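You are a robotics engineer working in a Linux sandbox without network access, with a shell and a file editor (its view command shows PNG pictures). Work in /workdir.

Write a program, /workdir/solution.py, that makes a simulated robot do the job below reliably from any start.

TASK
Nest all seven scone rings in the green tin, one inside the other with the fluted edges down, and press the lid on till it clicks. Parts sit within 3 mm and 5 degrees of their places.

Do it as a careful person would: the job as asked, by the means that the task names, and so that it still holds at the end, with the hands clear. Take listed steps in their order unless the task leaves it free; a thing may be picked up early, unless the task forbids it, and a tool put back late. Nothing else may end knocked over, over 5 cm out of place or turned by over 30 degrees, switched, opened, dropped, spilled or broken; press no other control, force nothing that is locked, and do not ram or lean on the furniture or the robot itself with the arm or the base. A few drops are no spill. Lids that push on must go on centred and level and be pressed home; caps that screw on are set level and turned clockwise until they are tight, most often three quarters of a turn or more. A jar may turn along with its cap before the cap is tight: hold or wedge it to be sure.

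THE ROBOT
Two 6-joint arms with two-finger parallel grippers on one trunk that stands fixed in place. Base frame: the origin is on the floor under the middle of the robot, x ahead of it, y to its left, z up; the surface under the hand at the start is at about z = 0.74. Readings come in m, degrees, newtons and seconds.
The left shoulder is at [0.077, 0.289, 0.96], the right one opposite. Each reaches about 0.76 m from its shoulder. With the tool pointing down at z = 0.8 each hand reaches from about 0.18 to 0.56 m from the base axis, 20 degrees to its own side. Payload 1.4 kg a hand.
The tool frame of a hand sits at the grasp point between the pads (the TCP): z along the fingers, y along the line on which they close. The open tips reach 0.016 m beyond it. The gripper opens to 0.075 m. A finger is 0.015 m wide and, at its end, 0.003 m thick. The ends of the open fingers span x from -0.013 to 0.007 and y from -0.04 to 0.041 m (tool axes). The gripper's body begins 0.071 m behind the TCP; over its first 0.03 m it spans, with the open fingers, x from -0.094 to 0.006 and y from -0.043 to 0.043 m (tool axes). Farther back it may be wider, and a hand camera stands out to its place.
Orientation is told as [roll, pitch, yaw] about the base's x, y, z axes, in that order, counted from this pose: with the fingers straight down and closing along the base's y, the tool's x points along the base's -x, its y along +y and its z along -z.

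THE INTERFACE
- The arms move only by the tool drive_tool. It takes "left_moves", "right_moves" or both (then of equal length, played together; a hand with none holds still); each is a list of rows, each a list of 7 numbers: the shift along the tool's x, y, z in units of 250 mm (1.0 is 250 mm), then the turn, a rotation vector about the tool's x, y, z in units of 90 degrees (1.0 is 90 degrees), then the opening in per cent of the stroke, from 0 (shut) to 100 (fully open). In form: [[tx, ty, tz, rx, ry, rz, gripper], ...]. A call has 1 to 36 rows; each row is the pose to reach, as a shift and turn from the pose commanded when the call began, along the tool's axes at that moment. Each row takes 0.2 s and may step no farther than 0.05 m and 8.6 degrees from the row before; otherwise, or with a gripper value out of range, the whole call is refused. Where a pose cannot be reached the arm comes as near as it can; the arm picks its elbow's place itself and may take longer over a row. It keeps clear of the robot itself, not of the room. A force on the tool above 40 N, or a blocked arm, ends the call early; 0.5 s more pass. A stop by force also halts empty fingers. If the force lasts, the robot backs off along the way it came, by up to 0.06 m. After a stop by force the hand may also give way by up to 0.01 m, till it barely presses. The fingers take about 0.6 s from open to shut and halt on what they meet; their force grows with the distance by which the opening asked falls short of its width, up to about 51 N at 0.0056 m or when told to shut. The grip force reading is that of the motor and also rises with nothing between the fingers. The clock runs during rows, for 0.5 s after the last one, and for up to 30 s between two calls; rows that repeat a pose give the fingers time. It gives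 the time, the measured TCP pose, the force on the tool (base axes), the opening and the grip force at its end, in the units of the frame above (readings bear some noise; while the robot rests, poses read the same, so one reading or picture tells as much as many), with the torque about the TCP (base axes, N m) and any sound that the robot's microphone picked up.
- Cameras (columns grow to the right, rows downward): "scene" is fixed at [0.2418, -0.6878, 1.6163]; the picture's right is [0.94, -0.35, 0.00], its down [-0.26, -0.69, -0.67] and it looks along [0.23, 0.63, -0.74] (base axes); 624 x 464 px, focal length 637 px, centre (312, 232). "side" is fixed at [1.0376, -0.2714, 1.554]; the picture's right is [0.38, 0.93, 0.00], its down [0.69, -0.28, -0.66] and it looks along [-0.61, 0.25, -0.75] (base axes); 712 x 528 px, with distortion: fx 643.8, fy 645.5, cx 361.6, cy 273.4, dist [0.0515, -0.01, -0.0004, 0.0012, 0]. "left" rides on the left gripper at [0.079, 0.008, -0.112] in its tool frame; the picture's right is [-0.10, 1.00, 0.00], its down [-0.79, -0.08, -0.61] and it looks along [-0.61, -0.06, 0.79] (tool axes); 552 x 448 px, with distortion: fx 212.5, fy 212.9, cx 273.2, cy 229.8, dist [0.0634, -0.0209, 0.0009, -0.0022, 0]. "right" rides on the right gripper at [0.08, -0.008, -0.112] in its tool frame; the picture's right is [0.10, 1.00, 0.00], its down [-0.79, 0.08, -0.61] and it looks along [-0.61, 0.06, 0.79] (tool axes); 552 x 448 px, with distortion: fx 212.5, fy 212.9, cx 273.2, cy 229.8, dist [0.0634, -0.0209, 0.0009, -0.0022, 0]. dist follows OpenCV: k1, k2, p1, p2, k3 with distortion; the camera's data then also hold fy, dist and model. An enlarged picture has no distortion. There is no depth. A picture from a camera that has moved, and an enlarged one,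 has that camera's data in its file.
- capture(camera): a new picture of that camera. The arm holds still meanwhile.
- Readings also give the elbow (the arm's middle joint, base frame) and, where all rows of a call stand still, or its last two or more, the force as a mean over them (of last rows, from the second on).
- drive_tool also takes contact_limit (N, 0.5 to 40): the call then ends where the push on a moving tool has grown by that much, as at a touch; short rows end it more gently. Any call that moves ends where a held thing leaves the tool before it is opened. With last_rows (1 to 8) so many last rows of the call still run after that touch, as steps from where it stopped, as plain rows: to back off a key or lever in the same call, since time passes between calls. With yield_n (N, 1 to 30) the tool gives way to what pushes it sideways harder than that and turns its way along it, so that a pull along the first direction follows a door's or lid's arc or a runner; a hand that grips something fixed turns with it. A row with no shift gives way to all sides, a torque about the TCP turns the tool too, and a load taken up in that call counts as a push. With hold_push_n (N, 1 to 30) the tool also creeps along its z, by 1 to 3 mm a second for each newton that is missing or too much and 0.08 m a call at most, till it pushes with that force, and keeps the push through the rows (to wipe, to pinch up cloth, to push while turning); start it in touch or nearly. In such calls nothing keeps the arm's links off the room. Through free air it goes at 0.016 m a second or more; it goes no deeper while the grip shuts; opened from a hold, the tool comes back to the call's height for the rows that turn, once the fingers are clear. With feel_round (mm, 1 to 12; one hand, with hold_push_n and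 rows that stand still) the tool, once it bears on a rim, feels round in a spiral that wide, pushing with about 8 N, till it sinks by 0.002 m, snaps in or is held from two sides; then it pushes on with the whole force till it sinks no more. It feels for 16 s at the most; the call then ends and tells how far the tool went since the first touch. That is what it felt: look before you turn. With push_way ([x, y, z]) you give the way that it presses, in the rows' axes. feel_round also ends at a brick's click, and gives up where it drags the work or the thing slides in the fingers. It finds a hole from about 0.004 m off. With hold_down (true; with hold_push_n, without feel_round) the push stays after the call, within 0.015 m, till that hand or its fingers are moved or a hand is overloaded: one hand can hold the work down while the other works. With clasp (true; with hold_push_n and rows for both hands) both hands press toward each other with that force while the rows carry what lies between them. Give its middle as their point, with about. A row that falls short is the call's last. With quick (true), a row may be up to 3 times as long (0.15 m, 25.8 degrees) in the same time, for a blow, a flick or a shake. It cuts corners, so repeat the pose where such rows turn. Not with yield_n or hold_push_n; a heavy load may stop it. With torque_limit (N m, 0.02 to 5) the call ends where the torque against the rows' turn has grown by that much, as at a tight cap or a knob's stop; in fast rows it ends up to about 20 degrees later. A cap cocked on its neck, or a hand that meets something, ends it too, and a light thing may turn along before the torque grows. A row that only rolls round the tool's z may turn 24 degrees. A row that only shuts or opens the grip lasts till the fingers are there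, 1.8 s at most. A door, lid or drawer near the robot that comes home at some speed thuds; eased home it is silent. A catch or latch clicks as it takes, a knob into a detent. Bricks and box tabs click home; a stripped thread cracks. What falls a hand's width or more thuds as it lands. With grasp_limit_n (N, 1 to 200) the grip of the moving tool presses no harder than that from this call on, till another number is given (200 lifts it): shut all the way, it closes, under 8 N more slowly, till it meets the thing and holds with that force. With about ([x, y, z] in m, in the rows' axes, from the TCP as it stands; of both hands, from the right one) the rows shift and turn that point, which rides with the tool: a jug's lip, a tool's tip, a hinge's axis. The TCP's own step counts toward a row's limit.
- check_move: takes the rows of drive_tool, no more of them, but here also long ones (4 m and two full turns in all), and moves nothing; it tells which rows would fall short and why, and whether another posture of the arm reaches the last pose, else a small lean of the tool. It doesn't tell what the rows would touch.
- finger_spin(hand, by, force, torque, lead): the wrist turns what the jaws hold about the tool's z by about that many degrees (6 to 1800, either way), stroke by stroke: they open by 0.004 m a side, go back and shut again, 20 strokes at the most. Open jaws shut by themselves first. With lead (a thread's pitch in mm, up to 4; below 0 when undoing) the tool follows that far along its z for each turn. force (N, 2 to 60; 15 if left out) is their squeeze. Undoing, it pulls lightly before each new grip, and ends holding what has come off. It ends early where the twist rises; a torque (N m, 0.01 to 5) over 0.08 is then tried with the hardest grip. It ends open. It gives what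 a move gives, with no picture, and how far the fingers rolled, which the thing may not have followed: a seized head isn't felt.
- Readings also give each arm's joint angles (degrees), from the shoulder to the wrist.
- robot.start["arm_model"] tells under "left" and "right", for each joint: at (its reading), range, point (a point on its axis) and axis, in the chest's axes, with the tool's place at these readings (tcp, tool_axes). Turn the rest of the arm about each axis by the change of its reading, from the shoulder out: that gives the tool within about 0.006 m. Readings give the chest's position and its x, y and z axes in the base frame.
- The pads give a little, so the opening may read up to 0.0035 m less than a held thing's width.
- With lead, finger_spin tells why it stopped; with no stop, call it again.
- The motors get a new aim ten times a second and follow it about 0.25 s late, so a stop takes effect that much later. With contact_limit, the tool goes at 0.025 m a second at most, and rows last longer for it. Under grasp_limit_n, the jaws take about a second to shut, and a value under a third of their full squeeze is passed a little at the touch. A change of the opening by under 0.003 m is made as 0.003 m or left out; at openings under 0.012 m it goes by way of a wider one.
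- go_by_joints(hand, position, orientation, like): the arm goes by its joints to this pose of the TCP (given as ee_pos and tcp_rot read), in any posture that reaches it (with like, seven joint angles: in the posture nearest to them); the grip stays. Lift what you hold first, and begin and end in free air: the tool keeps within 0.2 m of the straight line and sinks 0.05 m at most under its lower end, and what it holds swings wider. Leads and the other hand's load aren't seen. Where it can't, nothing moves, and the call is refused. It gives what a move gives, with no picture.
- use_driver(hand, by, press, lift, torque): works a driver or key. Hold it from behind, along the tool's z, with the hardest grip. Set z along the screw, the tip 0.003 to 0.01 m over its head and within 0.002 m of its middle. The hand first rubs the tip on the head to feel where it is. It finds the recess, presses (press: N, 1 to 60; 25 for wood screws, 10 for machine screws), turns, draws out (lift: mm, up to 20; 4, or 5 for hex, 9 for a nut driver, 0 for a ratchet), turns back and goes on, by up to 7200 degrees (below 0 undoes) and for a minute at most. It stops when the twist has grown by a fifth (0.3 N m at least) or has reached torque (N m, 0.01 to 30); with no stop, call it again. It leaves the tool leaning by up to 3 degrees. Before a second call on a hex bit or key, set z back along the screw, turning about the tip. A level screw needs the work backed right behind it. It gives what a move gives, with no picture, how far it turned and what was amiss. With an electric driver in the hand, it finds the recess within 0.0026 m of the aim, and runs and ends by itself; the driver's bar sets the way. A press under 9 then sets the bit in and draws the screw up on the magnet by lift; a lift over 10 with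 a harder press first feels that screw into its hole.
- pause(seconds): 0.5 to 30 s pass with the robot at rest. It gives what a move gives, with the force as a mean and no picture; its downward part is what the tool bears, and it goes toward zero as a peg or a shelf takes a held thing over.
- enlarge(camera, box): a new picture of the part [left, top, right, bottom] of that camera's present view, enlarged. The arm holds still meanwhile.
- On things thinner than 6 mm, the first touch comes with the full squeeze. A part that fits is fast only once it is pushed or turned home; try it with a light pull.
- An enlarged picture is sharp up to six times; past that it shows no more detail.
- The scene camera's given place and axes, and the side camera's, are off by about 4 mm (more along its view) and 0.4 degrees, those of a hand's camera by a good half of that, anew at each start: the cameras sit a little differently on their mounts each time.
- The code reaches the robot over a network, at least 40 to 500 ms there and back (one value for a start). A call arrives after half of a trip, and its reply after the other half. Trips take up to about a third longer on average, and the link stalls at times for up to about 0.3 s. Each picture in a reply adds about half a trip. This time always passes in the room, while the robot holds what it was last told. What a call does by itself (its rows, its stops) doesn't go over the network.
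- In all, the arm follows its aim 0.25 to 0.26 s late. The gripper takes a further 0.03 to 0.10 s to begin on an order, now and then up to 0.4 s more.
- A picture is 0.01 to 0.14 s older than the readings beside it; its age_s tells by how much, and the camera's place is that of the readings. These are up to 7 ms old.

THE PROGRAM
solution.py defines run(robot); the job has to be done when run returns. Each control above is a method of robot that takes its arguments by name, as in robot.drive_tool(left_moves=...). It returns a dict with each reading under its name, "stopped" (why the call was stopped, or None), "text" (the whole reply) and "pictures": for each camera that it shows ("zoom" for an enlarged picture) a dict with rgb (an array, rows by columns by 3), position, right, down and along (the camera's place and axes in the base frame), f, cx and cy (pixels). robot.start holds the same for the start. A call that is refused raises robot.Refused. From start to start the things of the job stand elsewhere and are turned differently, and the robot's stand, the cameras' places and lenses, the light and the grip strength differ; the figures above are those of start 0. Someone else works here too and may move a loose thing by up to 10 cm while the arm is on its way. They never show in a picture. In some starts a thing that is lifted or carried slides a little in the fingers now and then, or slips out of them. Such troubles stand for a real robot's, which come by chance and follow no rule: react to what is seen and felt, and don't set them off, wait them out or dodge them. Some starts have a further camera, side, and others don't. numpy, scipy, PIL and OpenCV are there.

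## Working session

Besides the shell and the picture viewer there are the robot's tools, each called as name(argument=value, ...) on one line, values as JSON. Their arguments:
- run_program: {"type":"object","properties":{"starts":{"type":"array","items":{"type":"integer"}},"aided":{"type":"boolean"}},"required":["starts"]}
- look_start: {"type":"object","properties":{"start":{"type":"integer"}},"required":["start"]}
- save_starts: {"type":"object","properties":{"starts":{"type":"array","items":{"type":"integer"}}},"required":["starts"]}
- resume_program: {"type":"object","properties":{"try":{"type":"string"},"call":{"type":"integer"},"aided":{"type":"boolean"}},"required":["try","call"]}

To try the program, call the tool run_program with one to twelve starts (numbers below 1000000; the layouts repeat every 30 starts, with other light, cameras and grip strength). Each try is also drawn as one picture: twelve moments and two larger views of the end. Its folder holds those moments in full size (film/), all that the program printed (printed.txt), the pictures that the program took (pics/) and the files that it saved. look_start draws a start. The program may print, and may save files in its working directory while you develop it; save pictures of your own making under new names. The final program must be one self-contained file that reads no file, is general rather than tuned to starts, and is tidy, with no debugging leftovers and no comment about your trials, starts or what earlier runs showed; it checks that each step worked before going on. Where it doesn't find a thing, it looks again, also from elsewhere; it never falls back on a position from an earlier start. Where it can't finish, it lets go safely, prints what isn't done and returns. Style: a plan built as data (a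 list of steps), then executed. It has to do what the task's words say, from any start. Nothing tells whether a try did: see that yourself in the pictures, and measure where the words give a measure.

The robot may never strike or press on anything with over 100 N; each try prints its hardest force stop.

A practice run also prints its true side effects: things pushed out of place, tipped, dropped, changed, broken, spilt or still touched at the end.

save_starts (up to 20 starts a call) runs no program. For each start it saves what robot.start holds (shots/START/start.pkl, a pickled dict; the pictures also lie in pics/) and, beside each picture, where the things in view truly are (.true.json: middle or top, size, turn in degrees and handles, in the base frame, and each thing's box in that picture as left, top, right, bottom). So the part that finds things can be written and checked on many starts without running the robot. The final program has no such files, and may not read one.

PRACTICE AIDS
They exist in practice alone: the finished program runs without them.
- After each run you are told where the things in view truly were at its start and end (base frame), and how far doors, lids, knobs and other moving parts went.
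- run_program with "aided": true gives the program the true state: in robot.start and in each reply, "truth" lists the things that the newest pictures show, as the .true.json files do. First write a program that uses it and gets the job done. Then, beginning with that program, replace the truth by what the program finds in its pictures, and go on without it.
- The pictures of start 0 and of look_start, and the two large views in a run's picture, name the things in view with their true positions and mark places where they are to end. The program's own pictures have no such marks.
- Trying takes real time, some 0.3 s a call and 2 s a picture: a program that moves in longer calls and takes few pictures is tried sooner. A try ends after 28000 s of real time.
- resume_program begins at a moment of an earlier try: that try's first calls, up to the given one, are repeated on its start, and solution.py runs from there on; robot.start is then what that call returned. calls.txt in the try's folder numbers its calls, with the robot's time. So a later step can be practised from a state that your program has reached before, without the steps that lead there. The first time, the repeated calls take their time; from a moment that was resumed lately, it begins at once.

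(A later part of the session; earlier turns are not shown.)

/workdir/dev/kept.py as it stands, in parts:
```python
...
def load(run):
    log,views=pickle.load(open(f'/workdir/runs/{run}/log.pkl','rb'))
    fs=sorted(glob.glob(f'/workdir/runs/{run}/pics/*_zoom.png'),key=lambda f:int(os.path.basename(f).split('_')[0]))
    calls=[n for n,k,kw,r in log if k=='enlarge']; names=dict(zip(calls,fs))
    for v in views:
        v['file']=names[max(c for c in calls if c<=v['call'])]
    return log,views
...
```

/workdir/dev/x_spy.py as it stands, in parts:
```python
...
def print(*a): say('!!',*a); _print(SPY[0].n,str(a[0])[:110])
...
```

```bash
cd /workdir; awk '$1>=225 && $1<=285' runs/031_start128/trace.txt | grep -v learn | cut -c1-150 | tail -22; echo; awk '$1>=405 && $1<=437' runs/031_start118/trace.txt | grep -v "sight view_tin" | sed -E 's/90:.*50:/50:/; s/90\(.*50\(/50(/' | cut -c1-150; python - <<'E'
import pickle,numpy as np
np.set_printoptions(precision=1,suppress=True,linewidth=200)
for s in pickle.load(open('runs/031_start118/steers.pkl','rb')):
    if 410<s['call']<437: print(s['call'],s['who'],round(s['r'],3),'want',s['want'],'miss',s['miss'])
log,views=pickle.load(open('runs/031_start128/log.pkl','rb')); last=None
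for n,k,kw,r in log:
    if 240<n<280 and r.get('truth'):
        t=[(round(max(t['size'][:2])*100),t['centre'],t.get('tilt')) for t in r['truth'] if 'scone' in t['name'] and round(max(t['size'][:2])*100) in (5,7)]
        if t!=last: print(n,round(r.get('clock',0)),t); last=t
E
```

```text
235   tin sup 0.50 z 2.0 mid [ 0.9 -0.4 31. ] err [-0.1 -0.2 -1. ] tilt [-0.5 -0.1] 1 F [1.9 1.  0.5]
236     cross right tin 0.45 held 0.53 by [-0.5  0.2  0.5] err [-0.7 -0.  -0.5]
238   tin sup 0.50 z 2.2 mid [ 0.5  0.2 22.3] err [-0.6  0.3 -0.7] tilt [ 0.  -0.2] 1 F [-4.1 -0.6  1.2]
239     cross right tin 0.43 held 0.60 by [ 0.1 -0.  -0.1] err [-0.5  0.3 -0.8]
241   tin sup 0.51 z 1.9 mid [-0.  -0.6 18.6] err [-0.1 -0.5  0.6] tilt [ 0.1 -0.1] 1 F [-0.2  0.4 -0.1]
242     cross right tin 0.41 held 0.62 by [ 0.2 -0.1 -0.2] err [ 0.  -0.6  0.4]
245   sight view_tin tin sup 0.55 d [-0.2 -0.7  1.8] z 1.8 tilt [ 0.5 -0.2] vs true [12.3  1.4]
245   tin sup 0.55 90(0.78) 80(0.55)
245 seated 80 True 90:[ 0.6 -0.1]/[1. 0.] 80:[ 0.8 -0.1]/[1. 0.]
250   sight follow 70 sup 0.45 d [ 7.3 -2.3  3.5] z 3.5 tilt [0.2 0. ] vs true [14.8 -0.3]
252   sight follow 70 sup 0.44 d [1.  0.1 0.6] z 3.9 tilt [ 0.2 -0.1] vs true [16.  -0.5]
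254   sight follow 70 sup 0.43 d [-0.3  1.1  0.2] z 3.8 tilt [0.1 0.1] vs true [16.   0.2]
256   sight follow 70 sup 0.42 d [ 0.4 -0.2  0.2] z 3.6 tilt [0.  0.3] vs true [16.8 -0.4]
258   sight follow 70 sup 0.40 d [-0.6  0.8  0.3] z 3.6 tilt [0.  0.3] vs true [16.7  0.1]
261 picked 70 left lean 28 gap 1.9 grip_height 19.4 tilt [0.9 0.1]
267 put down 70 [460. 180.]
271   sight follow 70 sup 0.22 d [-5.4  7.1 11.7] z 11.7 tilt [ 0.  -0.2] vs true [2.6 7.1]
271 !! Could not nest the 70 mm ring: the 70 mm ring is no longer where it was.
273   sight view_tin tin sup 0.52 d [-0.7 -0.1  1.6] z 1.6 tilt [ 0.7 -0.1] vs true [11.8  2. ]
273   tin sup 0.52 90(0.79) 80(0.59) 70(0.06)
273 seated 70 False 90:[ 0.6 -0.1]/[1. 0.] 80:[ 0.8 -0.1]/[1. 0.]
275   sight glance 70 sup 0.22 d [ 7.3 -5.7  8.8] z 8.8 tilt [-1.   2.6] vs true [15.3 -5.7]

406   tin sup 0.49 50(0.78) 40(0.69) 30(0.56)
406 seated 30 True 50:[ 0.6 -0.9]/[ 1. -1.] 40:[0.7 0.1]/[1. 0.] 30:[-2.6 -0.6]/[-2. -1.]
409   tin sup 0.48 50(0.77) 40(0.69) 30(0.53)
409   nudged 30 True 50:[ 0.6 -0.9]/[ 1. -1.] 40:[0.7 0.1]/[1. 0.] 30:[-2.6 -0.6]/[-2. -1.]
411   tin sup 0.50 50(0.79) 40(0.69) 30(0.54)
411   nudged 30 True 50:[ 0.5 -0.9]/[ 1. -1.] 40:[0.6 0. ]/[1. 0.] 30:[-2.7 -0.6]/[-2. -1.]
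413   tin sup 0.50 50(0.79) 40(0.69) 30(0.55)
413   nudged 30 True 50:[ 0.5 -0.9]/[ 1. -1.] 40:[0.6 0. ]/[1. 0.] 30:[-2.7 -0.5]/[-2. -1.]
415   tin sup 0.52 50(0.80) 40(0.69) 30(0.68)
415   nudged 30 True 50:[ 0.5 -0.9]/[ 1. -1.] 40:[0.6 0. ]/[1. 0.] 30:[-2.6 -0.7]/[-2. -1.]
417   tin sup 0.51 50(0.79) 40(0.72) 30(0.62)
417   nudged 30 True 50:[ 0.5 -1. ]/[ 1. -1.] 40:[0.5 0. ]/[1. 0.] 30:[-2.7 -0.6]/[-2. -1.]
419   tin sup 0.51 50(0.80) 40(0.71) 30(0.60)
419   nudged 30 True 50:[ 0.5 -1. ]/[ 1. -1.] 40:[0.5 0. ]/[1. 0.] 30:[-2.7 -0.5]/[-2. -1.]
421   tin sup 0.50 50(0.80) 40(0.73) 30(0.61)
421   nudged 30 True 50:[ 0.5 -1. ]/[ 1. -1.] 40:[0.6 0. ]/[1. 0.] 30:[-2.3 -0.4]/[-2. -1.]
423   tin sup 0.50 50(0.79) 40(0.80) 30(0.46)
423   nudged 30 True 50:[ 0.5 -1. ]/[ 1. -1.] 40:[0.7 0. ]/[1. 0.] 30:[-4.4 -0.9]/[1. 0.]
425   tin sup 0.49 50(0.79) 40(0.78) 30(0.38)
425   nudged 30 True 50:[ 0.5 -1. ]/[ 1. -1.] 40:[2.  0.2]/[3. 0.] 30:[-2.9 -0.7]/[5. 1.]
427   tin sup 0.49 50(0.77) 40(0.77) 30(0.40)
427   nudged 30 True 50:[ 0.8 -0.8]/[ 1. -1.] 40:[3.4 0.4]/[4. 1.] 30:[-1.7  0.1]/[8. 2.]
429   tin sup 0.49 50(0.77) 40(0.76) 30(0.42)
429   nudged 30 True 50:[ 1.2 -0.8]/[ 2. -1.] 40:[4.  0.5]/[5. 1.] 30:[-1.4  1.2]/[8. 2.]
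431   tin sup 0.49 50(0.77) 40(0.75) 30(0.39)
431   nudged 30 True 50:[ 1.3 -0.7]/[ 2. -1.] 40:[4.1 0.5]/[5. 1.] 30:[-1.1  1.4]/[8. 2.]
433   tin sup 0.48 50(0.73) 40(0.67) 30(0.32)
433   nudged 30 False 50:[ 1.3 -0.7]/[ 2. -1.] 40:[4.1 0.5]/[5. 1.] 30:[-1.1  1.4]/[8. 2.]
433 !! Could not centre the 30 mm ring: the 30 mm ring does not show clearly in the tin.
436   tin sup 0.48 50(0.73) 40(0.66) 30(0.31)
436   nudged 30 False 50:[ 1.3 -0.7]/[ 2. -1.] 40:[4.1 0.5]/[5. 1.] 30:[-1.1  1.4]/[8. 2.]
436 !! Could not centre the 30 mm ring: the 30 mm ring does not show clearly in the tin.
412 close_in 0.269 want [  0.5   0.2 -11.9] miss [-0.2 -0.   0. ]
414 close_in 0.269 want [ -0.1   0.1 -14.3] miss [-0.8 -0.2 -0.3]
416 nudge 0.271 want [ 2.7 -0.2  0.2] miss [-0.6 -0.3  0.5]
418 nudge 0.273 want [ 2.8 -0.1 -0.5] miss [-0.6 -0.  -1. ]
420 nudge 0.275 want [ 2.7 -0.3  1. ] miss [-0.1 -0.1 -0.2]
422 nudge 0.278 want [ 2.3 -0.3  0.2] miss [1.5 0.5 1.4]
424 nudge 0.283 want [ 4.4 -1.4 -1.4] miss [-0.9 -0.7 -1.2]
426 nudge 0.286 want [3.1 0.4 1.2] miss [-0.5  0.4  0.3]
428 nudge 0.287 want [ 1.6 -0.6 -0.3] miss [-1.2 -0.5  0.2]
430 nudge 0.287 want [ 1.1  0.5 -0.2] miss [-1.   0.4  0.3]
432 lift 0.285 want [ 0.  0. 28.] miss [ 0.9 -0.1 -0.8]
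241 0 [(5, [0.44, 0.147, 0.756], 0), (7, [0.621, 0.196, 0.756], 0)]
259 310 [(5, [0.44, 0.147, 0.756], 0), (7, [0.622, 0.197, 0.756], 0)]
260 313 [(5, [0.44, 0.147, 0.756], 0), (7, [0.619, 0.197, 0.806], 1)]
262 316 [(5, [0.44, 0.147, 0.756], 0), (7, [0.425, 0.188, 0.806], 4)]
263 318 [(5, [0.442, 0.147, 0.756], 0), (7, [0.451, 0.18, 0.787], 3)]
264 320 [(5, [0.443, 0.145, 0.756], 0), (7, [0.462, 0.175, 0.784], 10)]
265 322 [(5, [0.443, 0.145, 0.756], 0), (7, [0.462, 0.175, 0.782], 13)]
266 323 [(5, [0.443, 0.145, 0.756], 0), (7, [0.452, 0.18, 0.772], 33)]
```

```bash
cd /workdir; ls; wc -l src/*; cat src/10_geo.py src/20_vision.py
```

```text
dev
mk.sh
pics
runs
shots
solution.py
src
start0
tmp
  101 src/10_geo.py
  233 src/20_vision.py
  124 src/25_parts.py
  215 src/30_arm.py
  232 src/40_bench.py
  233 src/50_hands.py
  198 src/60_job.py
   50 src/90_run.py
 1386 total
"""Nests seven scone rings in their tin, the largest first, and presses the lid on.

Lengths are in metres and angles in radians unless a name says otherwise. A pose is a 4 x 4 matrix in the base frame.
"""
import itertools
from dataclasses import dataclass

import cv2
import numpy as np
from scipy import ndimage

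MM = 0.001
DEG = np.pi / 180
UP = np.array([0.0, 0.0, 1.0])
TABLE = 0.74

# The fingers, in tool axes: where they end, their edge that faces the camera, and how they grow from the tip up.
TIP_Z = 16 * MM
FINGER_FRONT = 6.5 * MM
FINGERTIP = np.array([FINGER_FRONT, 0, TIP_Z])
TIP_MIDDLE = UP * TIP_Z
FINGER_HEIGHTS = np.array([0.0, 26.7, 72.0]) * MM
FINGER_THICKNESS = np.array([2.95, 7.65, 27.0]) * MM
FINGER_BACK = np.array([-6.6, -28.1, -72.0]) * MM
STROKE = 75 * MM


# ------------------------------------------------------------------------------------------------------- geometry

def turn(vector):
    return cv2.Rodrigues(np.array(vector, float))[0]


def turn_vector(rotation):
    return cv2.Rodrigues(np.ascontiguousarray(rotation))[0].ravel()


def frame(position, rotation=np.eye(3)):
    pose = np.eye(4)
    pose[:3, :3], pose[:3, 3] = rotation, position
    return pose


def moved(pose, shift, vector=(0, 0, 0)):
    """The pose shifted, and turned about its own origin, both along the base axes."""
    return frame(pose[:3, 3] + shift, turn(vector) @ pose[:3, :3])


def difference(goal, pose):
    """The shift and the turn that take the pose to the goal."""
    return np.r_[goal[:3, 3] - pose[:3, 3], turn_vector(goal[:3, :3] @ pose[:3, :3].T)]


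def apply(pose, points):
    return points @ pose[:3, :3].T + pose[:3, 3]


def inverse(pose):
    return frame(-pose[:3, :3].T @ pose[:3, 3], pose[:3, :3].T)


def tool_axes(yaw, pitch=0.0, roll=0.0):
    return turn([0, 0, yaw]) @ turn([0, pitch, 0]) @ turn([roll, 0, 0]) @ np.diag([-1.0, 1.0, -1.0])


def bearing(vector):
    return np.arctan2(vector[1], vector[0])


def toward(angle):
    return np.array([np.cos(angle), np.sin(angle)])


def length(vector):
    return np.linalg.norm(vector, axis=-1)


def unit(vector):
    return vector / (length(vector)[..., None] + 1e-12)


def arc(radius, z, start, end, count=96):
    """Points on a level arc, as dense as `count` points round a whole circle."""
    angles = np.linspace(start, end, max(round((end - start) * count / (2 * np.pi)), 4), endpoint=False)
    return np.c_[radius * toward(angles).T, np.full(len(angles), z)]


def circle(radius, z=0.0, count=96):
    return arc(radius, z, 0, 2 * np.pi, count)


def finger_section(height):
    """A finger's thickness and the x of its far edge at this height over its tip."""
    return np.interp(height, FINGER_HEIGHTS, FINGER_THICKNESS), np.interp(height, FINGER_HEIGHTS, FINGER_BACK)


def finger_corners(gap, side, heights):
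    return np.array([[x, side * (gap / 2 + y), TIP_Z - height] for height in heights
                     for thickness, back in [finger_section(height)] for x in (FINGER_FRONT, back) for y in (0, thickness)])


# --------------------------------------------------------------------------------------------------------- vision

RIM = 1 * MM
PROFILE_STEP = 0.25 * MM


def soft(value, half):
    return value / (np.abs(value) + half)


def edge_response(kind, slope):
    """How much an outline of this kind shows. slope(d) gives brightness and greenness steps d further out."""
    if kind == "ring":
        inner, outer = (soft(side * (slope(-side * RIM) + slope(-side * RIM / 2))[..., 0], 0.3) for side in (1, -1))
        return (np.maximum(inner, -0.3 * inner) + np.maximum(outer, -0.3 * outer)) / 2
    here = slope(0)
    bright, green = soft(here[..., 0], 0.25), soft(here[..., 1], 0.1)
    if kind == "tin":
        return 0.7 * np.maximum(green, 0) + 0.3 * np.abs(bright)
    if kind == "lid":
        return 0.5 * np.maximum(-green, 0) + 0.5 * np.maximum(bright, -0.4 * bright)
    return 0.6 * np.maximum(bright, -0.4 * bright) + 0.4 * np.maximum(green, 0)


def camera_pose(picture):
    u, _, vt = np.linalg.svd(np.c_[picture["right"], picture["down"], picture["along"]])
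    return frame(picture["position"], u @ vt)


class View:
    """A picture with its camera's pose; a hand's picture also has the tool's pose at that moment."""

    def __init__(self, picture, pose=None, tool=None):
        self.picture, self.tool = picture, tool
        self.pose = camera_pose(picture) if pose is None else pose
        logs = np.log(picture["rgb"].astype(np.float32) + 20)
        self.layers = np.dstack([logs.mean(2), logs[..., 1] - logs[..., 0], logs[..., 1] - logs[..., 2]])
        self.clear = np.zeros(logs.shape[:2], np.uint8)
        self.clear[3:-3, 3:-3] = 1

    def depth(self, points):
        return np.maximum((points - self.pose[:3, 3]) @ self.pose[:3, 2], 2 * MM)

    def project(self, points):
        picture = self.picture
        x, y = np.moveaxis((points - self.pose[:3, 3]) @ self.pose[:3, :2], -1, 0) / self.depth(points)
        if "dist" in picture:
            k1, k2, p1, p2, _ = picture["dist"]
            r = np.minimum(x * x + y * y, 3.0)
            k = 1 + k1 * r + k2 * r * r
            x, y = x * k + 2 * p1 * x * y + p2 * (r + 2 * x * x), y * k + p1 * (r + 2 * y * y) + 2 * p2 * x * y
        return np.stack([picture["cx"] + picture["f"] * x, picture["cy"] + picture.get("fy", picture["f"]) * y], -1) - 0.5

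    def sample(self, pixels):
        return cv2.remap(self.layers, pixels.astype(np.float32), None, cv2.INTER_LINEAR, borderMode=cv2.BORDER_REPLICATE)

    def shows(self, pixels):
        return cv2.remap(self.clear, np.atleast_2d(pixels)[None].astype(np.float32) if pixels.ndim == 2
                         else pixels.astype(np.float32), None, cv2.INTER_NEAREST).reshape(pixels.shape[:-1]) > 0

    def cover(self, corners, margin=1.2 * MM):
        """Marks what the convex body with these corners hides."""
        hull = cv2.convexHull(np.clip(self.project(corners), -3e4, 3e4).round().astype(np.int32))
        width = 1 + 2 * round(margin * self.picture["f"] / self.depth(corners).max())
        cv2.fillConvexPoly(self.clear, hull, 0)
        cv2.polylines(self.clear, [hull], True, 0, width)

    def cover_gripper(self, tool, gap):
        for side, heights in itertools.product((1, -1), (FINGER_HEIGHTS[:2], FINGER_HEIGHTS[1:])):
            self.cover(apply(tool, finger_corners(gap, side, heights)))
        reach = 36 * MM + gap / 2
        self.cover(apply(tool, np.array(list(itertools.product((-0.094, 0.008), (-reach, reach), (-0.056, -0.15))))))

    def across(self, kind, points, reach):
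        """The response along the normals of an outline, whose points run anticlockwise as the camera sees them."""
        pixels = self.project(points)
        along = unit(np.gradient(pixels, axis=0))
        outward = np.c_[-along[:, 1], along[:, 0]]
        scale = self.picture["f"] / self.depth(points)
        steps = round((reach + 3 * MM) / PROFILE_STEP)
        offsets = np.arange(-steps, steps + 1) * PROFILE_STEP
        rays = pixels[:, None] + outward[:, None] * np.outer(scale, offsets)[..., None]
        profiles = sum(self.sample(rays + k * along[:, None]) for k in (-1.5, 0, 1.5)) / 3
        blur = max(1.2, 0.6 / np.median(scale) / PROFILE_STEP)
        slopes = ndimage.gaussian_filter1d(profiles, blur, axis=1, order=1, mode="nearest") * blur * 2.5
        response = edge_response(kind, lambda d: np.roll(slopes, -round(d / PROFILE_STEP), axis=1))
        return pixels, outward / scale[:, None], offsets, response

    def responses(self, kind, points):
        """The responses right on an outline, at those of its points that are in view."""
        pixels, _, offsets, response = self.across(kind, points, 0)
        return response[:, np.abs(offsets) < 0.4 * MM].max(1)[self.shows(pixels)]

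    def fit(self, kinds, outlines, spreads, windows):
        """The x that lays outlines(x) on the picture's edges, given how far each of its numbers may be from zero."""
        x, prior = np.zeros(len(spreads)), np.diag(1 / np.square(spreads))
        for window in np.array(windows) * MM:
            varied = [outlines(x + 1e-5 * axis) for axis in np.eye(len(x))]
            rows, misses, weights = [], [], []
            for index, (kind, points) in enumerate(zip(kinds, outlines(x))):
                pixels, normals, offsets, response = self.across(kind, points, window)
                best = (response * np.exp(-0.5 * (offsets / window) ** 2) * (np.abs(offsets) < 1.3 * window)).argmax(1)
                before, peak, after = (response[np.arange(len(best)), np.clip(best + k, 0, len(offsets) - 1)] for k in (-1, 0, 1))
                fraction = np.clip(0.5 * (before - after) / np.minimum(before - 2 * peak + after, -1e-6), -1, 1)
                others = self.project(np.array([other[index] for other in varied]))
                rows.append(np.sum((others - pixels) * normals, -1).T / 1e-5)
                misses.append(offsets[best] + fraction * PROFILE_STEP)
                weights.append(self.shows(pixels) * np.clip((peak - 0.08) / 0.4, 0, 1))
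            rows, misses, weights = np.vstack(rows), np.concatenate(misses), np.concatenate(weights)
            step = np.zeros(len(x))
            for scale in (1.0, 0.6, 0.4, 0.3, 0.3):
                trust = weights / (1 + ((misses - rows @ step) / (scale * window)) ** 2) ** 2 / (0.5 * MM) ** 2
                step = np.linalg.solve(rows.T @ (rows * trust[:, None]) + prior, rows.T @ (trust * misses) - prior @ x)
            x += step
        return x

    def fit_bead(self, outline, spreads):
        """Like fit, from close by and finer: centres outline(x) between the two edges of a ring's rolled rim."""
        x, prior = np.zeros(len(spreads)), np.diag(1 / np.square(spreads))
        offsets = np.arange(-30, 31) * RIM / 10
        for first in range(3):
            points = outline(x)
            pixels = self.project(points)
            along = unit(np.gradient(pixels, axis=0))
            outward = np.c_[-along[:, 1], along[:, 0]]

            def shift(others):
                return np.sum((self.project(others) - pixels) * outward, -1) / 1e-5

            scale = np.abs(shift(points + 1e-5 * unit(np.cross(points - self.pose[:3, 3], np.gradient(points, axis=0)))))
            rows = np.array([shift(outline(x + 1e-5 * axis)) / scale for axis in np.eye(len(x))]).T
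            rays = pixels[:, None] + outward[:, None] * np.outer(scale, offsets)[..., None]
            profiles = sum(self.sample(rays + k * along[:, None]) for k in range(-2, 3)) / 5
            blur = 1.2 / np.median(scale) / (RIM / 10)
            slopes = ndimage.gaussian_filter1d(profiles, blur, axis=1, order=1, mode="nearest") * blur * 2.5
            edges = soft(length(slopes * [1, 1.4, 1.4]), 0.02)
            seen, step = self.shows(pixels), np.zeros(len(x))
            likelihood = np.exp(4 * sum(ndimage.shift(edges, (0, side * 9.5), order=1, mode="nearest") for side in (1, -1)))
            for width in np.repeat((0.5, 0.4, 0.3, 0.2, 0.15)[first:], 4) * MM:
                weights = likelihood * np.exp(-0.5 * ((offsets - (rows @ step)[:, None]) / width) ** 2) + 1e-30
                misses, trust = weights @ offsets / weights.sum(1), seen / (0.25 * MM) ** 2
                step = np.linalg.solve(rows.T @ (rows * trust[:, None]) + prior, rows.T @ (trust * misses) - prior @ x)
            x += step
        return x

    def flatten(self, plane, half, cell):
        """The picture as seen square on to a plane, around that plane's origin, and where it is in view."""
        axis = np.arange(-round(half / cell), round(half / cell) + 1) * cell
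        points = apply(plane, np.dstack([*np.meshgrid(axis, axis), np.zeros((len(axis),) * 2)]))
        pixels = self.project(points)
        return self.sample(pixels), self.shows(pixels) & (self.depth(points) > 0.05), axis

    def circles(self, kind, radii, plane, half, cell=0.5 * MM, count=3):
        """For each radius the likeliest circles of this kind in a plane: lists of (score, centre)."""
        pad = int((max(radii) + 2 * RIM) / cell) + 2
        layers, seen, axis = self.flatten(plane, half + pad * cell, cell)
        blur = max(0.8, 0.6 * self.depth(plane[:3, 3]) / self.picture["f"] / cell)
        dx, dy = (ndimage.gaussian_filter(layers[..., :2], (blur, blur, 0), order=order) * blur * 2.5
                  for order in ((0, 1, 0), (1, 0, 0)))

        def shifted(image, offset):
            matrix = np.float32([[1, 0, offset[0] / cell], [0, 1, offset[1] / cell]])
            return cv2.warpAffine(image, matrix, image.shape[1::-1], flags=cv2.INTER_LINEAR | cv2.WARP_INVERSE_MAP)

        size = len(axis) - 2 * pad
        sums, counts = np.zeros((2, len(radii), size, size), np.float32)
        for angle in np.arange(48) * np.pi / 24:
            c, s = toward(angle).astype(np.float32)
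            slope = dx * c + dy * s
            response = edge_response(kind, lambda d: shifted(slope, d * toward(angle)) if d else slope)
            response = (response - 0.6 * np.abs(soft(dy[..., 0] * c - dx[..., 0] * s, 0.25))) * seen
            for index, radius in enumerate(radii):
                i, j = np.round(pad + radius * toward(angle) / cell).astype(int)
                sums[index] += response[j:j + size, i:i + size]
                counts[index] += seen[j:j + size, i:i + size]
        found = []
        for scores in sums / np.sqrt(48 * np.maximum(counts, 24)):
            rows, columns = np.nonzero(scores == cv2.dilate(scores, np.ones((9, 9), np.uint8)))
            best = np.argsort(-scores[rows, columns])[:count]
            found.append([(float(scores[r, c]), apply(plane, np.array([axis[c + pad], axis[r + pad], 0])))
                          for r, c in zip(rows[best], columns[best])])
        return found


def distinct(candidates, apart=0.01):
    """Of (score, point) pairs, the best ones that lie apart, the very best first."""
    kept = []
    for score, point in sorted(candidates, key=lambda candidate: -candidate[0]):
        if all(length(point - other) > apart for _, other in kept):
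            kept.append((score, point))
    return kept


def finger_outlines(gap):
    """The edges of the open fingers that stand out against the table, in tool axes."""
    outlines = []
    for side in (1, -1):
        def point(height, back, outer):
            thickness, far = finger_section(height)
            return np.array([far if back else FINGER_FRONT, side * (gap / 2 + (thickness if outer else 0.025 * height)), TIP_Z - height])
        tip = np.linspace(point(0, False, True), point(0, False, False), 9)[3:7]
        edges = [np.linspace(point(56 * MM, False, True), point(30 * MM, False, True), 12),
                 np.linspace(point(24 * MM, False, True), point(2 * MM, False, True), 14), tip,
                 np.linspace(point(0, False, False), point(0, True, False), 8)[1:-1],
                 np.linspace(point(3 * MM, True, False), point(26 * MM, True, False), 12)]
        outlines += [edge[::side] for edge in edges]
    return outlines


def enlarged(robot, camera, whole, points):
    """An enlarged picture that holds these points, which the view `whole` of that camera locates."""
    size = np.array(whole.clear.shape[::-1])
    pixels = np.clip(whole.project(points), 0, size)
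    half = size * np.clip(np.max(np.ptp(pixels, axis=0) / size), 1 / 5, 1) / 2
    middle = np.clip((pixels.min(0) + pixels.max(0)) / 2, half, size - half)
    box = np.r_[middle - half, middle + half].round().astype(int).tolist()
    return robot.enlarge(camera=camera, box=box)["pictures"]["zoom"]


def mosaic(robot, camera, split):
    """A sharp picture of all that a camera sees, pieced together from enlarged ones."""
    whole = robot.start["pictures"][camera]
    size = np.array(whole["rgb"].shape[1::-1])
    picture = {key: split * whole[key] for key in ("f", "cx", "cy")}
    picture["rgb"] = np.zeros((*split * size[::-1], 3), np.uint8)
    for corner in np.array(list(itertools.product(range(split), repeat=2))):
        box = np.clip([corner * size // split - 4, (corner + 1) * size // split + 4], 0, size)
        tile = robot.enlarge(camera=camera, box=box.ravel().tolist())["pictures"]["zoom"]
        scale = picture["f"] / tile["f"]
        shift = [picture[key] - scale * tile[key] + (scale - 1) / 2 for key in ("cx", "cy")]
        cv2.warpAffine(tile["rgb"], np.c_[np.eye(2) * scale, shift], (split * size).tolist(), picture["rgb"],
                       borderMode=cv2.BORDER_TRANSPARENT)
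    return {**tile, **picture}
```

```bash
cd /workdir; cat src/25_parts.py src/30_arm.py
```

```text
# ---------------------------------------------------------------------------------------------------------- parts

TIN_FLOOR = 4 * MM
LABEL_TOP, LABEL_BOTTOM = 27.3 * MM, 3 * MM
KNOB_WIDTH = 23 * MM
LID_SHUT = 31.5 * MM


@dataclass(eq=False)
class Part:
    """A round thing. Its frame sits in the middle of its foot; rim is the radius and the height of its top edge.

    A sighting of it counts if it has enough_support.
    """
    name: str
    kind: str
    radius: float
    height: float
    rim: tuple
    enough_support: float
    place: np.ndarray = None

    @property
    def hub(self):
        """The middle of the rim."""
        return UP * self.rim[1]

    def bounds(self, pose, margin=12 * MM):
        return apply(pose, np.vstack([circle(self.radius + margin, z, 12) for z in (0, self.height)]))

    def displaced(self, pose, x):
        """The pose shifted by x[:3] and tilted by x[3:5] about the middle of the rim."""
        pivot = frame(self.hub)
        return moved(pose @ pivot, x[:3], [x[3], x[4], 0]) @ inverse(pivot)

    def edges(self, eye):
        """The kinds and the points of the outlines that an eye sees, all in the part's frame."""
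        near = bearing(eye)
        if self.kind == "ring":
            return [("ring", circle(*self.rim))]
        side = np.arccos(min(self.radius / length(eye[:2]), 0.9))
        if self.kind == "lid":
            return [("lid", arc(*self.rim, near + side, near - side + 2 * np.pi)),
                    ("lid", arc(self.rim[0], 0, near - side, near + side))]
        return [("tin", circle(*self.rim))] + [(kind, arc(self.radius, z, near - 0.85 * side, near + 0.85 * side))
                                               for kind, z in (("lid", LABEL_TOP), ("tin", LABEL_BOTTOM))]

    def hide(self, view, pose):
        """Marks what the part hides in a view."""
        top, bottom = (apply(pose, circle(self.radius, z, 24)) for z in (self.rim[1], 0))
        if self.kind == "lid":
            view.cover(np.vstack([top, bottom]), 2 * MM)
        else:
            for index in range(24):
                view.cover(np.vstack([top[[index - 1, index]], bottom[[index - 1, index]]]), 2 * MM)


def scone_ring(diameter):
    radius, height = diameter * MM / 2, 32 * MM
    return Part(f"the {diameter} mm ring", "ring", radius, height, (radius - RIM, height - RIM), 0.48 - radius / 0.3)


@dataclass
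class Sighting:
    """Where a part's foot is, how well the picture bears that out, and where the rings inside it stand."""
    pose: np.ndarray
    support: float
    inside: dict

    @property
    def point(self):
        return self.pose[:3, 3]


def refine(view, part, guess, spread=4 * MM, tilt=0.8 * DEG, inside=None, windows=(2.5, 1.5, 1, 0.7)):
    """Fits a part's outlines to a view. `inside` gives rings in it with their offsets and how sure those are."""
    inside = inside or {}
    eye = apply(inverse(guess), view.pose[:3, 3])
    edges = part.edges(eye)
    own = len(edges)
    for ring, (offset, _) in inside.items():
        rim = arc(*ring.rim, bearing(eye), bearing(eye) + 2 * np.pi) + apply(inverse(guess), guess[:3, 3] + np.r_[offset, TIN_FLOOR])
        crossing = rim + (eye - rim) * (part.height - rim[0, 2]) / (eye[2] - rim[0, 2])
        edges.append(("ring", rim[length(crossing[:, :2]) < part.rim[0] - RIM]))

    def outlines(x):
        body = part.displaced(guess, x)
        shifts = np.vstack([np.zeros((own, 2)), x[5:].reshape(-1, 2)])
        return [apply(body, points) + np.r_[shift, 0] for (_, points), shift in zip(edges, shifts)]

    kinds = [kind for kind, _ in edges]
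    spreads = np.r_[np.broadcast_to(spread, 3), tilt, tilt, np.repeat([doubt for _, doubt in inside.values()], 2)]
    x = view.fit(kinds, outlines, spreads, windows)
    responses = [view.responses(kind, points) for kind, points in zip(kinds, outlines(x))]
    return Sighting(part.displaced(guess, x), mean_support(np.concatenate(responses[:own]), 30),
                    {ring: (offset + shift, mean_support(seen, 12)) for (ring, (offset, _)), shift, seen
                     in zip(inside.items(), x[5:].reshape(-1, 2), responses[own:])})


def sharpen(view, part, pose, tilt):
    """A part's pose with its distance from the camera measured as well as can be."""
    if part.kind != "ring":
        return pose
    rim = circle(part.rim[0] + 0.1 * MM, part.rim[1], 160)
    return part.displaced(pose, view.fit_bead(lambda x: apply(part.displaced(pose, x), rim), [4 * MM] * 3 + [tilt] * 2))


def mean_support(responses, least):
    return float(responses.sum() / max(len(responses), least))


def sight(view, part, guess, reach, rise=8 * MM, tilt=0.8 * DEG):
    """The best fit of a part within `reach` sideways and `rise` up or down from a guess."""
    eye = view.pose[:3, 3]
    plane = guess @ frame(part.hub)
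    share = rise / abs((eye - plane[:3, 3]) @ plane[:3, 2])
    scales = 1 + np.linspace(-share, share, 1 + 2 * round(share * part.rim[0] / (0.8 * MM))) * (share * part.rim[0] > 0.4 * MM)
    found = view.circles(part.kind, part.rim[0] * scales, plane, reach, 0.5 * MM if reach < 0.04 else MM, 2)
    likeliest = sorted([(score, eye + (centre - eye) / scale) for scale, circles in zip(scales, found) for score, centre in circles],
                       key=lambda candidate: -candidate[0])[:3]
    guesses = [guess] + [moved(guess, centre - plane[:3, 3]) for _, centre in likeliest]
    return max((refine(view, part, start, [4 * MM, 4 * MM, rise / 2], tilt) for start in guesses), key=lambda fit: fit.support)


# ----------------------------------------------------------------------------------------------------------- arms

JOINT_MARGINS = np.array([[5, 5, 28, 6, 5, 5], [5, 5, 12, 6, 5, 5]]).T * DEG
STRAIGHT_ELBOW = 14 * DEG
NEAREST = 0.23
JOINT_DOUBT = 2.5 * DEG
MOST_ROWS = 36

# For each joint: how far friction leaves it behind its aim, the least step that it follows, and its stiffness in N m.
SLACK = np.array([0.16, 0.36, 0.17, 0.22, 0.22, 0.16]) * DEG
LEAST_STEP = np.array([0.1, 0.6, 0, 0, 0, 0.5]) * DEG
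STIFFNESS = np.array([80, 80, 80, 10, 10, 10])
MISS_WEIGHTS = np.array([1, 1, 0.5, 0.04, 0.04, 0.02])
MOST_LEAD = 2 * MM


class Trouble(Exception):
    """A step did not go as planned."""


class Arm:
    """One arm. Its poses are true ones: the readings corrected by the joints' offsets, as far as they are known."""

    def __init__(self, robot, name):
        self.robot, self.name = robot, name
        start = robot.start
        model = {key: np.array(value) for key, value in start["arm_model"][name].items()}
        chest = frame(start["chest position"], np.array(start["chest axes"]).T)
        self.real = length(model["axis"]) > 0.5
        self.points = apply(chest, model["point"][self.real])
        self.axes = model["axis"][self.real] @ chest[:3, :3].T
        self.limits = model["range"][self.real] * DEG
        self.model_joints = model["at"][self.real] * DEG
        self.model_pose = chest @ frame(model["tcp"], model["tool_axes"].T)
        self.base = self.points[0, :2]
        self.side = np.sign(self.base[1])
        self.offsets, self.doubt = np.zeros(6), np.eye(6) * JOINT_DOUBT ** 2
        self.take(start)
        self.aim, self.opening, self.push, self.lead = self.reading, STROKE, 0.0, np.zeros(3)
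        self.given_mount = inverse(self.reading) @ camera_pose(start["pictures"][name])
        self.mount = self.given_mount

    def chain(self, joints, spot=np.zeros(3)):
        """The tool's pose at these joint angles, and its Jacobian; both for a spot given in the tool's axes."""
        motion, axes, points = np.eye(4), [], []
        for axis, point, angle in zip(self.axes, self.points, joints - self.model_joints):
            axes.append(motion[:3, :3] @ axis)
            points.append(apply(motion, point))
            rotation = turn(axis * angle)
            motion = motion @ frame(point - rotation @ point, rotation)
        pose = motion @ self.model_pose @ frame(spot)
        return pose, np.c_[np.cross(axes, pose[:3, 3] - np.array(points)), axes].T

    def solve(self, pose):
        """The joint angles with the elbow up that give this true pose, or None."""
        joints = np.array([0, 40, 80, 55, 90, 0]) * DEG
        joints[0] = bearing(pose[:2, 3] - self.base) * np.sign(self.axes[0, 2])
        for _ in range(20):
            reached, jacobian = self.chain(joints + self.offsets)
            miss = difference(pose, reached)
            if length(miss) < 0.5 * MM:
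                return joints
            step = np.linalg.solve(jacobian.T @ jacobian + 1e-5 * np.eye(6), jacobian.T @ miss)
            joints = np.clip(joints + step / max(1, 2 * np.abs(step).max()), *self.limits.T)
            joints[2] = max(joints[2], STRAIGHT_ELBOW + 4 * DEG)
        return None

    def reaches(self, pose):
        joints = self.solve(pose)
        return joints is not None and np.all(np.abs(joints[:, None] - self.limits) > JOINT_MARGINS)

    def stance(self, point, lean=0.0, twist=0.0):
        """The pose at this point with the fingers leaning away from the arm's base."""
        return frame(point, tool_axes(bearing(point[:2] - self.base) + twist, -lean))

    def polar(self, distance, angle, z, lean=0.0, twist=0.0):
        return self.stance(np.r_[self.base + distance * toward(angle), z], lean, twist)

    def error(self, joints, offsets=None):
        """The motion that takes a read pose to the true one."""
        return self.chain(joints + (self.offsets if offsets is None else offsets))[0] @ inverse(self.chain(joints)[0])

    @property
    def pose(self):
        return self.error(self.joints) @ self.reading

    @property
    def tip_height(self):
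        return apply(self.pose, FINGERTIP)[2]

    def upright(self, foot, twist=0.0):
        """The pose of a part that stands at this point, with its x away from the arm's base but for the twist."""
        return frame(foot, turn(UP * (bearing(foot[:2] - self.base) + twist)))

    def sensitivity(self, point):
        """How a point that the hand's camera sees, and the level there, move with the joints' offsets."""
        pose, jacobian = self.chain(self.joints + self.offsets)
        return np.vstack([jacobian[:3] + np.cross(jacobian[3:].T, point - pose[:3, 3]).T, jacobian[3:5]])

    def learn(self, seen, foot, errors):
        """Corrects the offsets by a part that was seen in one pose and truly stands upright at `foot`."""
        rows = self.sensitivity(seen[:3, 3])
        gain = self.doubt @ rows.T @ np.linalg.inv(rows @ self.doubt @ rows.T + np.diag(np.square(errors)))
        step = gain @ np.r_[foot - seen[:3, 3], np.cross(seen[:3, 2], UP)[:2]]
        self.offsets, self.doubt = self.offsets + step, self.doubt - gain @ rows @ self.doubt
        return seen[:3, 3] + rows[:3] @ step

    def take(self, reply):
        roll, pitch, yaw = np.array(reply[self.name + "_tcp_rot"]) * DEG
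        self.reading = frame(reply[self.name + "_ee_pos"], tool_axes(yaw, pitch, roll))
        self.joints = np.array(reply[self.name + "_joint angles"])[self.real] * DEG
        self.gap = reply[self.name + "_finger_gap"]
        self.force = np.array(reply[self.name + "_ft_force"])
        self.reply = reply

    def moves(self, aims, opening):
        steps = [inverse(self.aim) @ aim for aim in aims]
        rows = [[*step[:3, 3] / 0.25, *turn_vector(step[:3, :3]) / (90 * DEG), 100 * opening / STROKE] for step in steps]
        return {self.name + "_moves": np.array(rows).tolist()}

    def can_go(self, *poses, opening):
        """Whether the robot itself finds the way through these poses free."""
        aims = self.route(poses, 0.04)
        aims = aims[::-1 - len(aims) // MOST_ROWS][::-1]
        return "fall short" not in self.robot.check_move(**self.moves(aims, opening))["text"]

    def drive(self, aims, opening=None):
        """Plays aims for the readings, one a row."""
        self.opening = self.opening if opening is None else float(np.clip(opening, 0, STROKE))
        for first in range(0, len(aims), MOST_ROWS):
            batch = aims[first:first + MOST_ROWS]
            self.take(self.robot.drive_tool(**self.moves(batch, self.opening)))
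            self.aim = batch[-1]
            ended = self.reply["stopped"] or ("out of reach" if "out of reach" in self.reply["text"] else None)
            if ended:
                self.aim, self.push = self.reading, 0.0
                raise Trouble(f"the {self.name} arm stopped short ({ended})")

    def route(self, poses, pace):
        """Aims along straight lines through these true poses; the tool turns with its bearing from the base."""
        def radial(point):
            return turn(UP * bearing(point[:2] - self.base))

        aims, sag = [self.aim], np.clip(self.aim[2, 3] - self.reading[2, 3], 0, 12 * MM)
        for pose in poses:
            joints = self.solve(pose)
            start, end = aims[-1], moved(inverse(self.error(self.joints if joints is None else joints)) @ pose, UP * sag)
            first, last = (radial(aim[:3, 3]).T @ aim[:3, :3] for aim in (start, end))
            points = np.linspace(start[:3, 3], end[:3, 3], 200)
            distances = length(points[:, :2] - self.base)
            widening = np.maximum(min(NEAREST, distances[0], distances[-1]) / distances, 1)
            points[:, :2] = self.base + (points[:, :2] - self.base) * widening[:, None]
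            path = [frame(point, radial(point) @ turn(turn_vector(last @ first.T) * share) @ first)
                    for point, share in zip(points, np.linspace(0, 1, len(points)))]
            steps = np.array([difference(*pair) for pair in zip(path[1:], path)])
            effort = np.r_[0, np.cumsum(np.maximum(length(steps[:, :3]) / pace, length(steps[:, 3:]) / (7 * DEG)))]
            marks = np.linspace(0, effort[-1], int(effort[-1]) + 2)[1:-1]
            aims += [path[index] for index in np.searchsorted(effort, marks)] + [end]
        return aims[1:]

    def go(self, *poses, opening=None, pace=0.04):
        aims, self.lead = self.route(poses, pace), np.zeros(3)
        self.drive(aims + aims[-1:], opening)

    def steer(self, goal, point=FINGERTIP, push=0.0):
        """Goes to a pose close by, placing a point of the tool best, and bears down there with `push` newtons.

        It aims beyond the goal by a lead that it learns from how far it falls short.
        """
        joints = self.joints + self.offsets
        target = moved(goal, self.lead) @ inverse(self.pose) @ self.chain(joints)[0] @ frame(point)
        free = np.ones(6, bool)
        for _ in range(2):
            step = np.zeros(6)
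            for _ in range(4):
                reached, jacobian = self.chain(joints + step, point)
                miss = difference(target, reached)
                step[free] += np.linalg.lstsq(jacobian[:, free] * MISS_WEIGHTS[:, None], miss * MISS_WEIGHTS, rcond=None)[0]
            free &= np.abs(step) >= LEAST_STEP
        count = 2 + int(max(length(goal[:3, 3] - self.pose[:3, 3]) / (8 * MM), np.abs(step).max() / (2 * DEG), abs(push - self.push) / 5))
        start = self.joints + SLACK * np.tanh(step / (0.1 * DEG))
        pushes, self.push = np.linspace(self.push, push, count + 1)[1:], push
        rows = start + np.outer(np.arange(1, count + 1) / count, step) - np.outer(pushes, jacobian[2] / STIFFNESS)
        aims = [self.chain(row)[0] @ inverse(self.chain(self.joints)[0]) @ self.reading for row in rows]
        self.drive(aims + aims[-1:])
        if not push:
            self.lead = np.clip(self.lead + (apply(goal, point) - apply(self.pose, point)) / 3, -MOST_LEAD, MOST_LEAD)

    def lift(self, height):
        self.steer(moved(self.pose, UP * height))

    def grip(self, opening):
        self.drive([self.aim] * 2, opening)

    def look(self, points=None):
        """A view from the hand: enlarged around the given points, or else of everything."""
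        if points is None:
            picture = mosaic(self.robot, self.name, 2)
        else:
            picture = enlarged(self.robot, self.name, View(self.robot.start["pictures"][self.name], self.pose @ self.mount), points)
        tool = self.error(self.joints) @ camera_pose(picture) @ inverse(self.given_mount)
        return View(picture, tool @ self.mount, tool)

    def mount_error(self):
        """How far the hand's camera sits from where it is thought to, by the open fingers in its picture."""
        edges = finger_outlines(self.gap)
        view = self.look(apply(self.pose, np.vstack(edges)))
        return view.fit(["finger"] * len(edges), lambda x: [apply(view.tool, edge - x) for edge in edges],
                        [4 * MM] * 3, (8, 5, 3, 2, 1, 0.7, 0.7))

    def inspect(self, points=None):
        """A view in which the gripper itself is masked."""
        view = self.look(points)
        view.cover_gripper(view.tool, self.gap)
        return view
```

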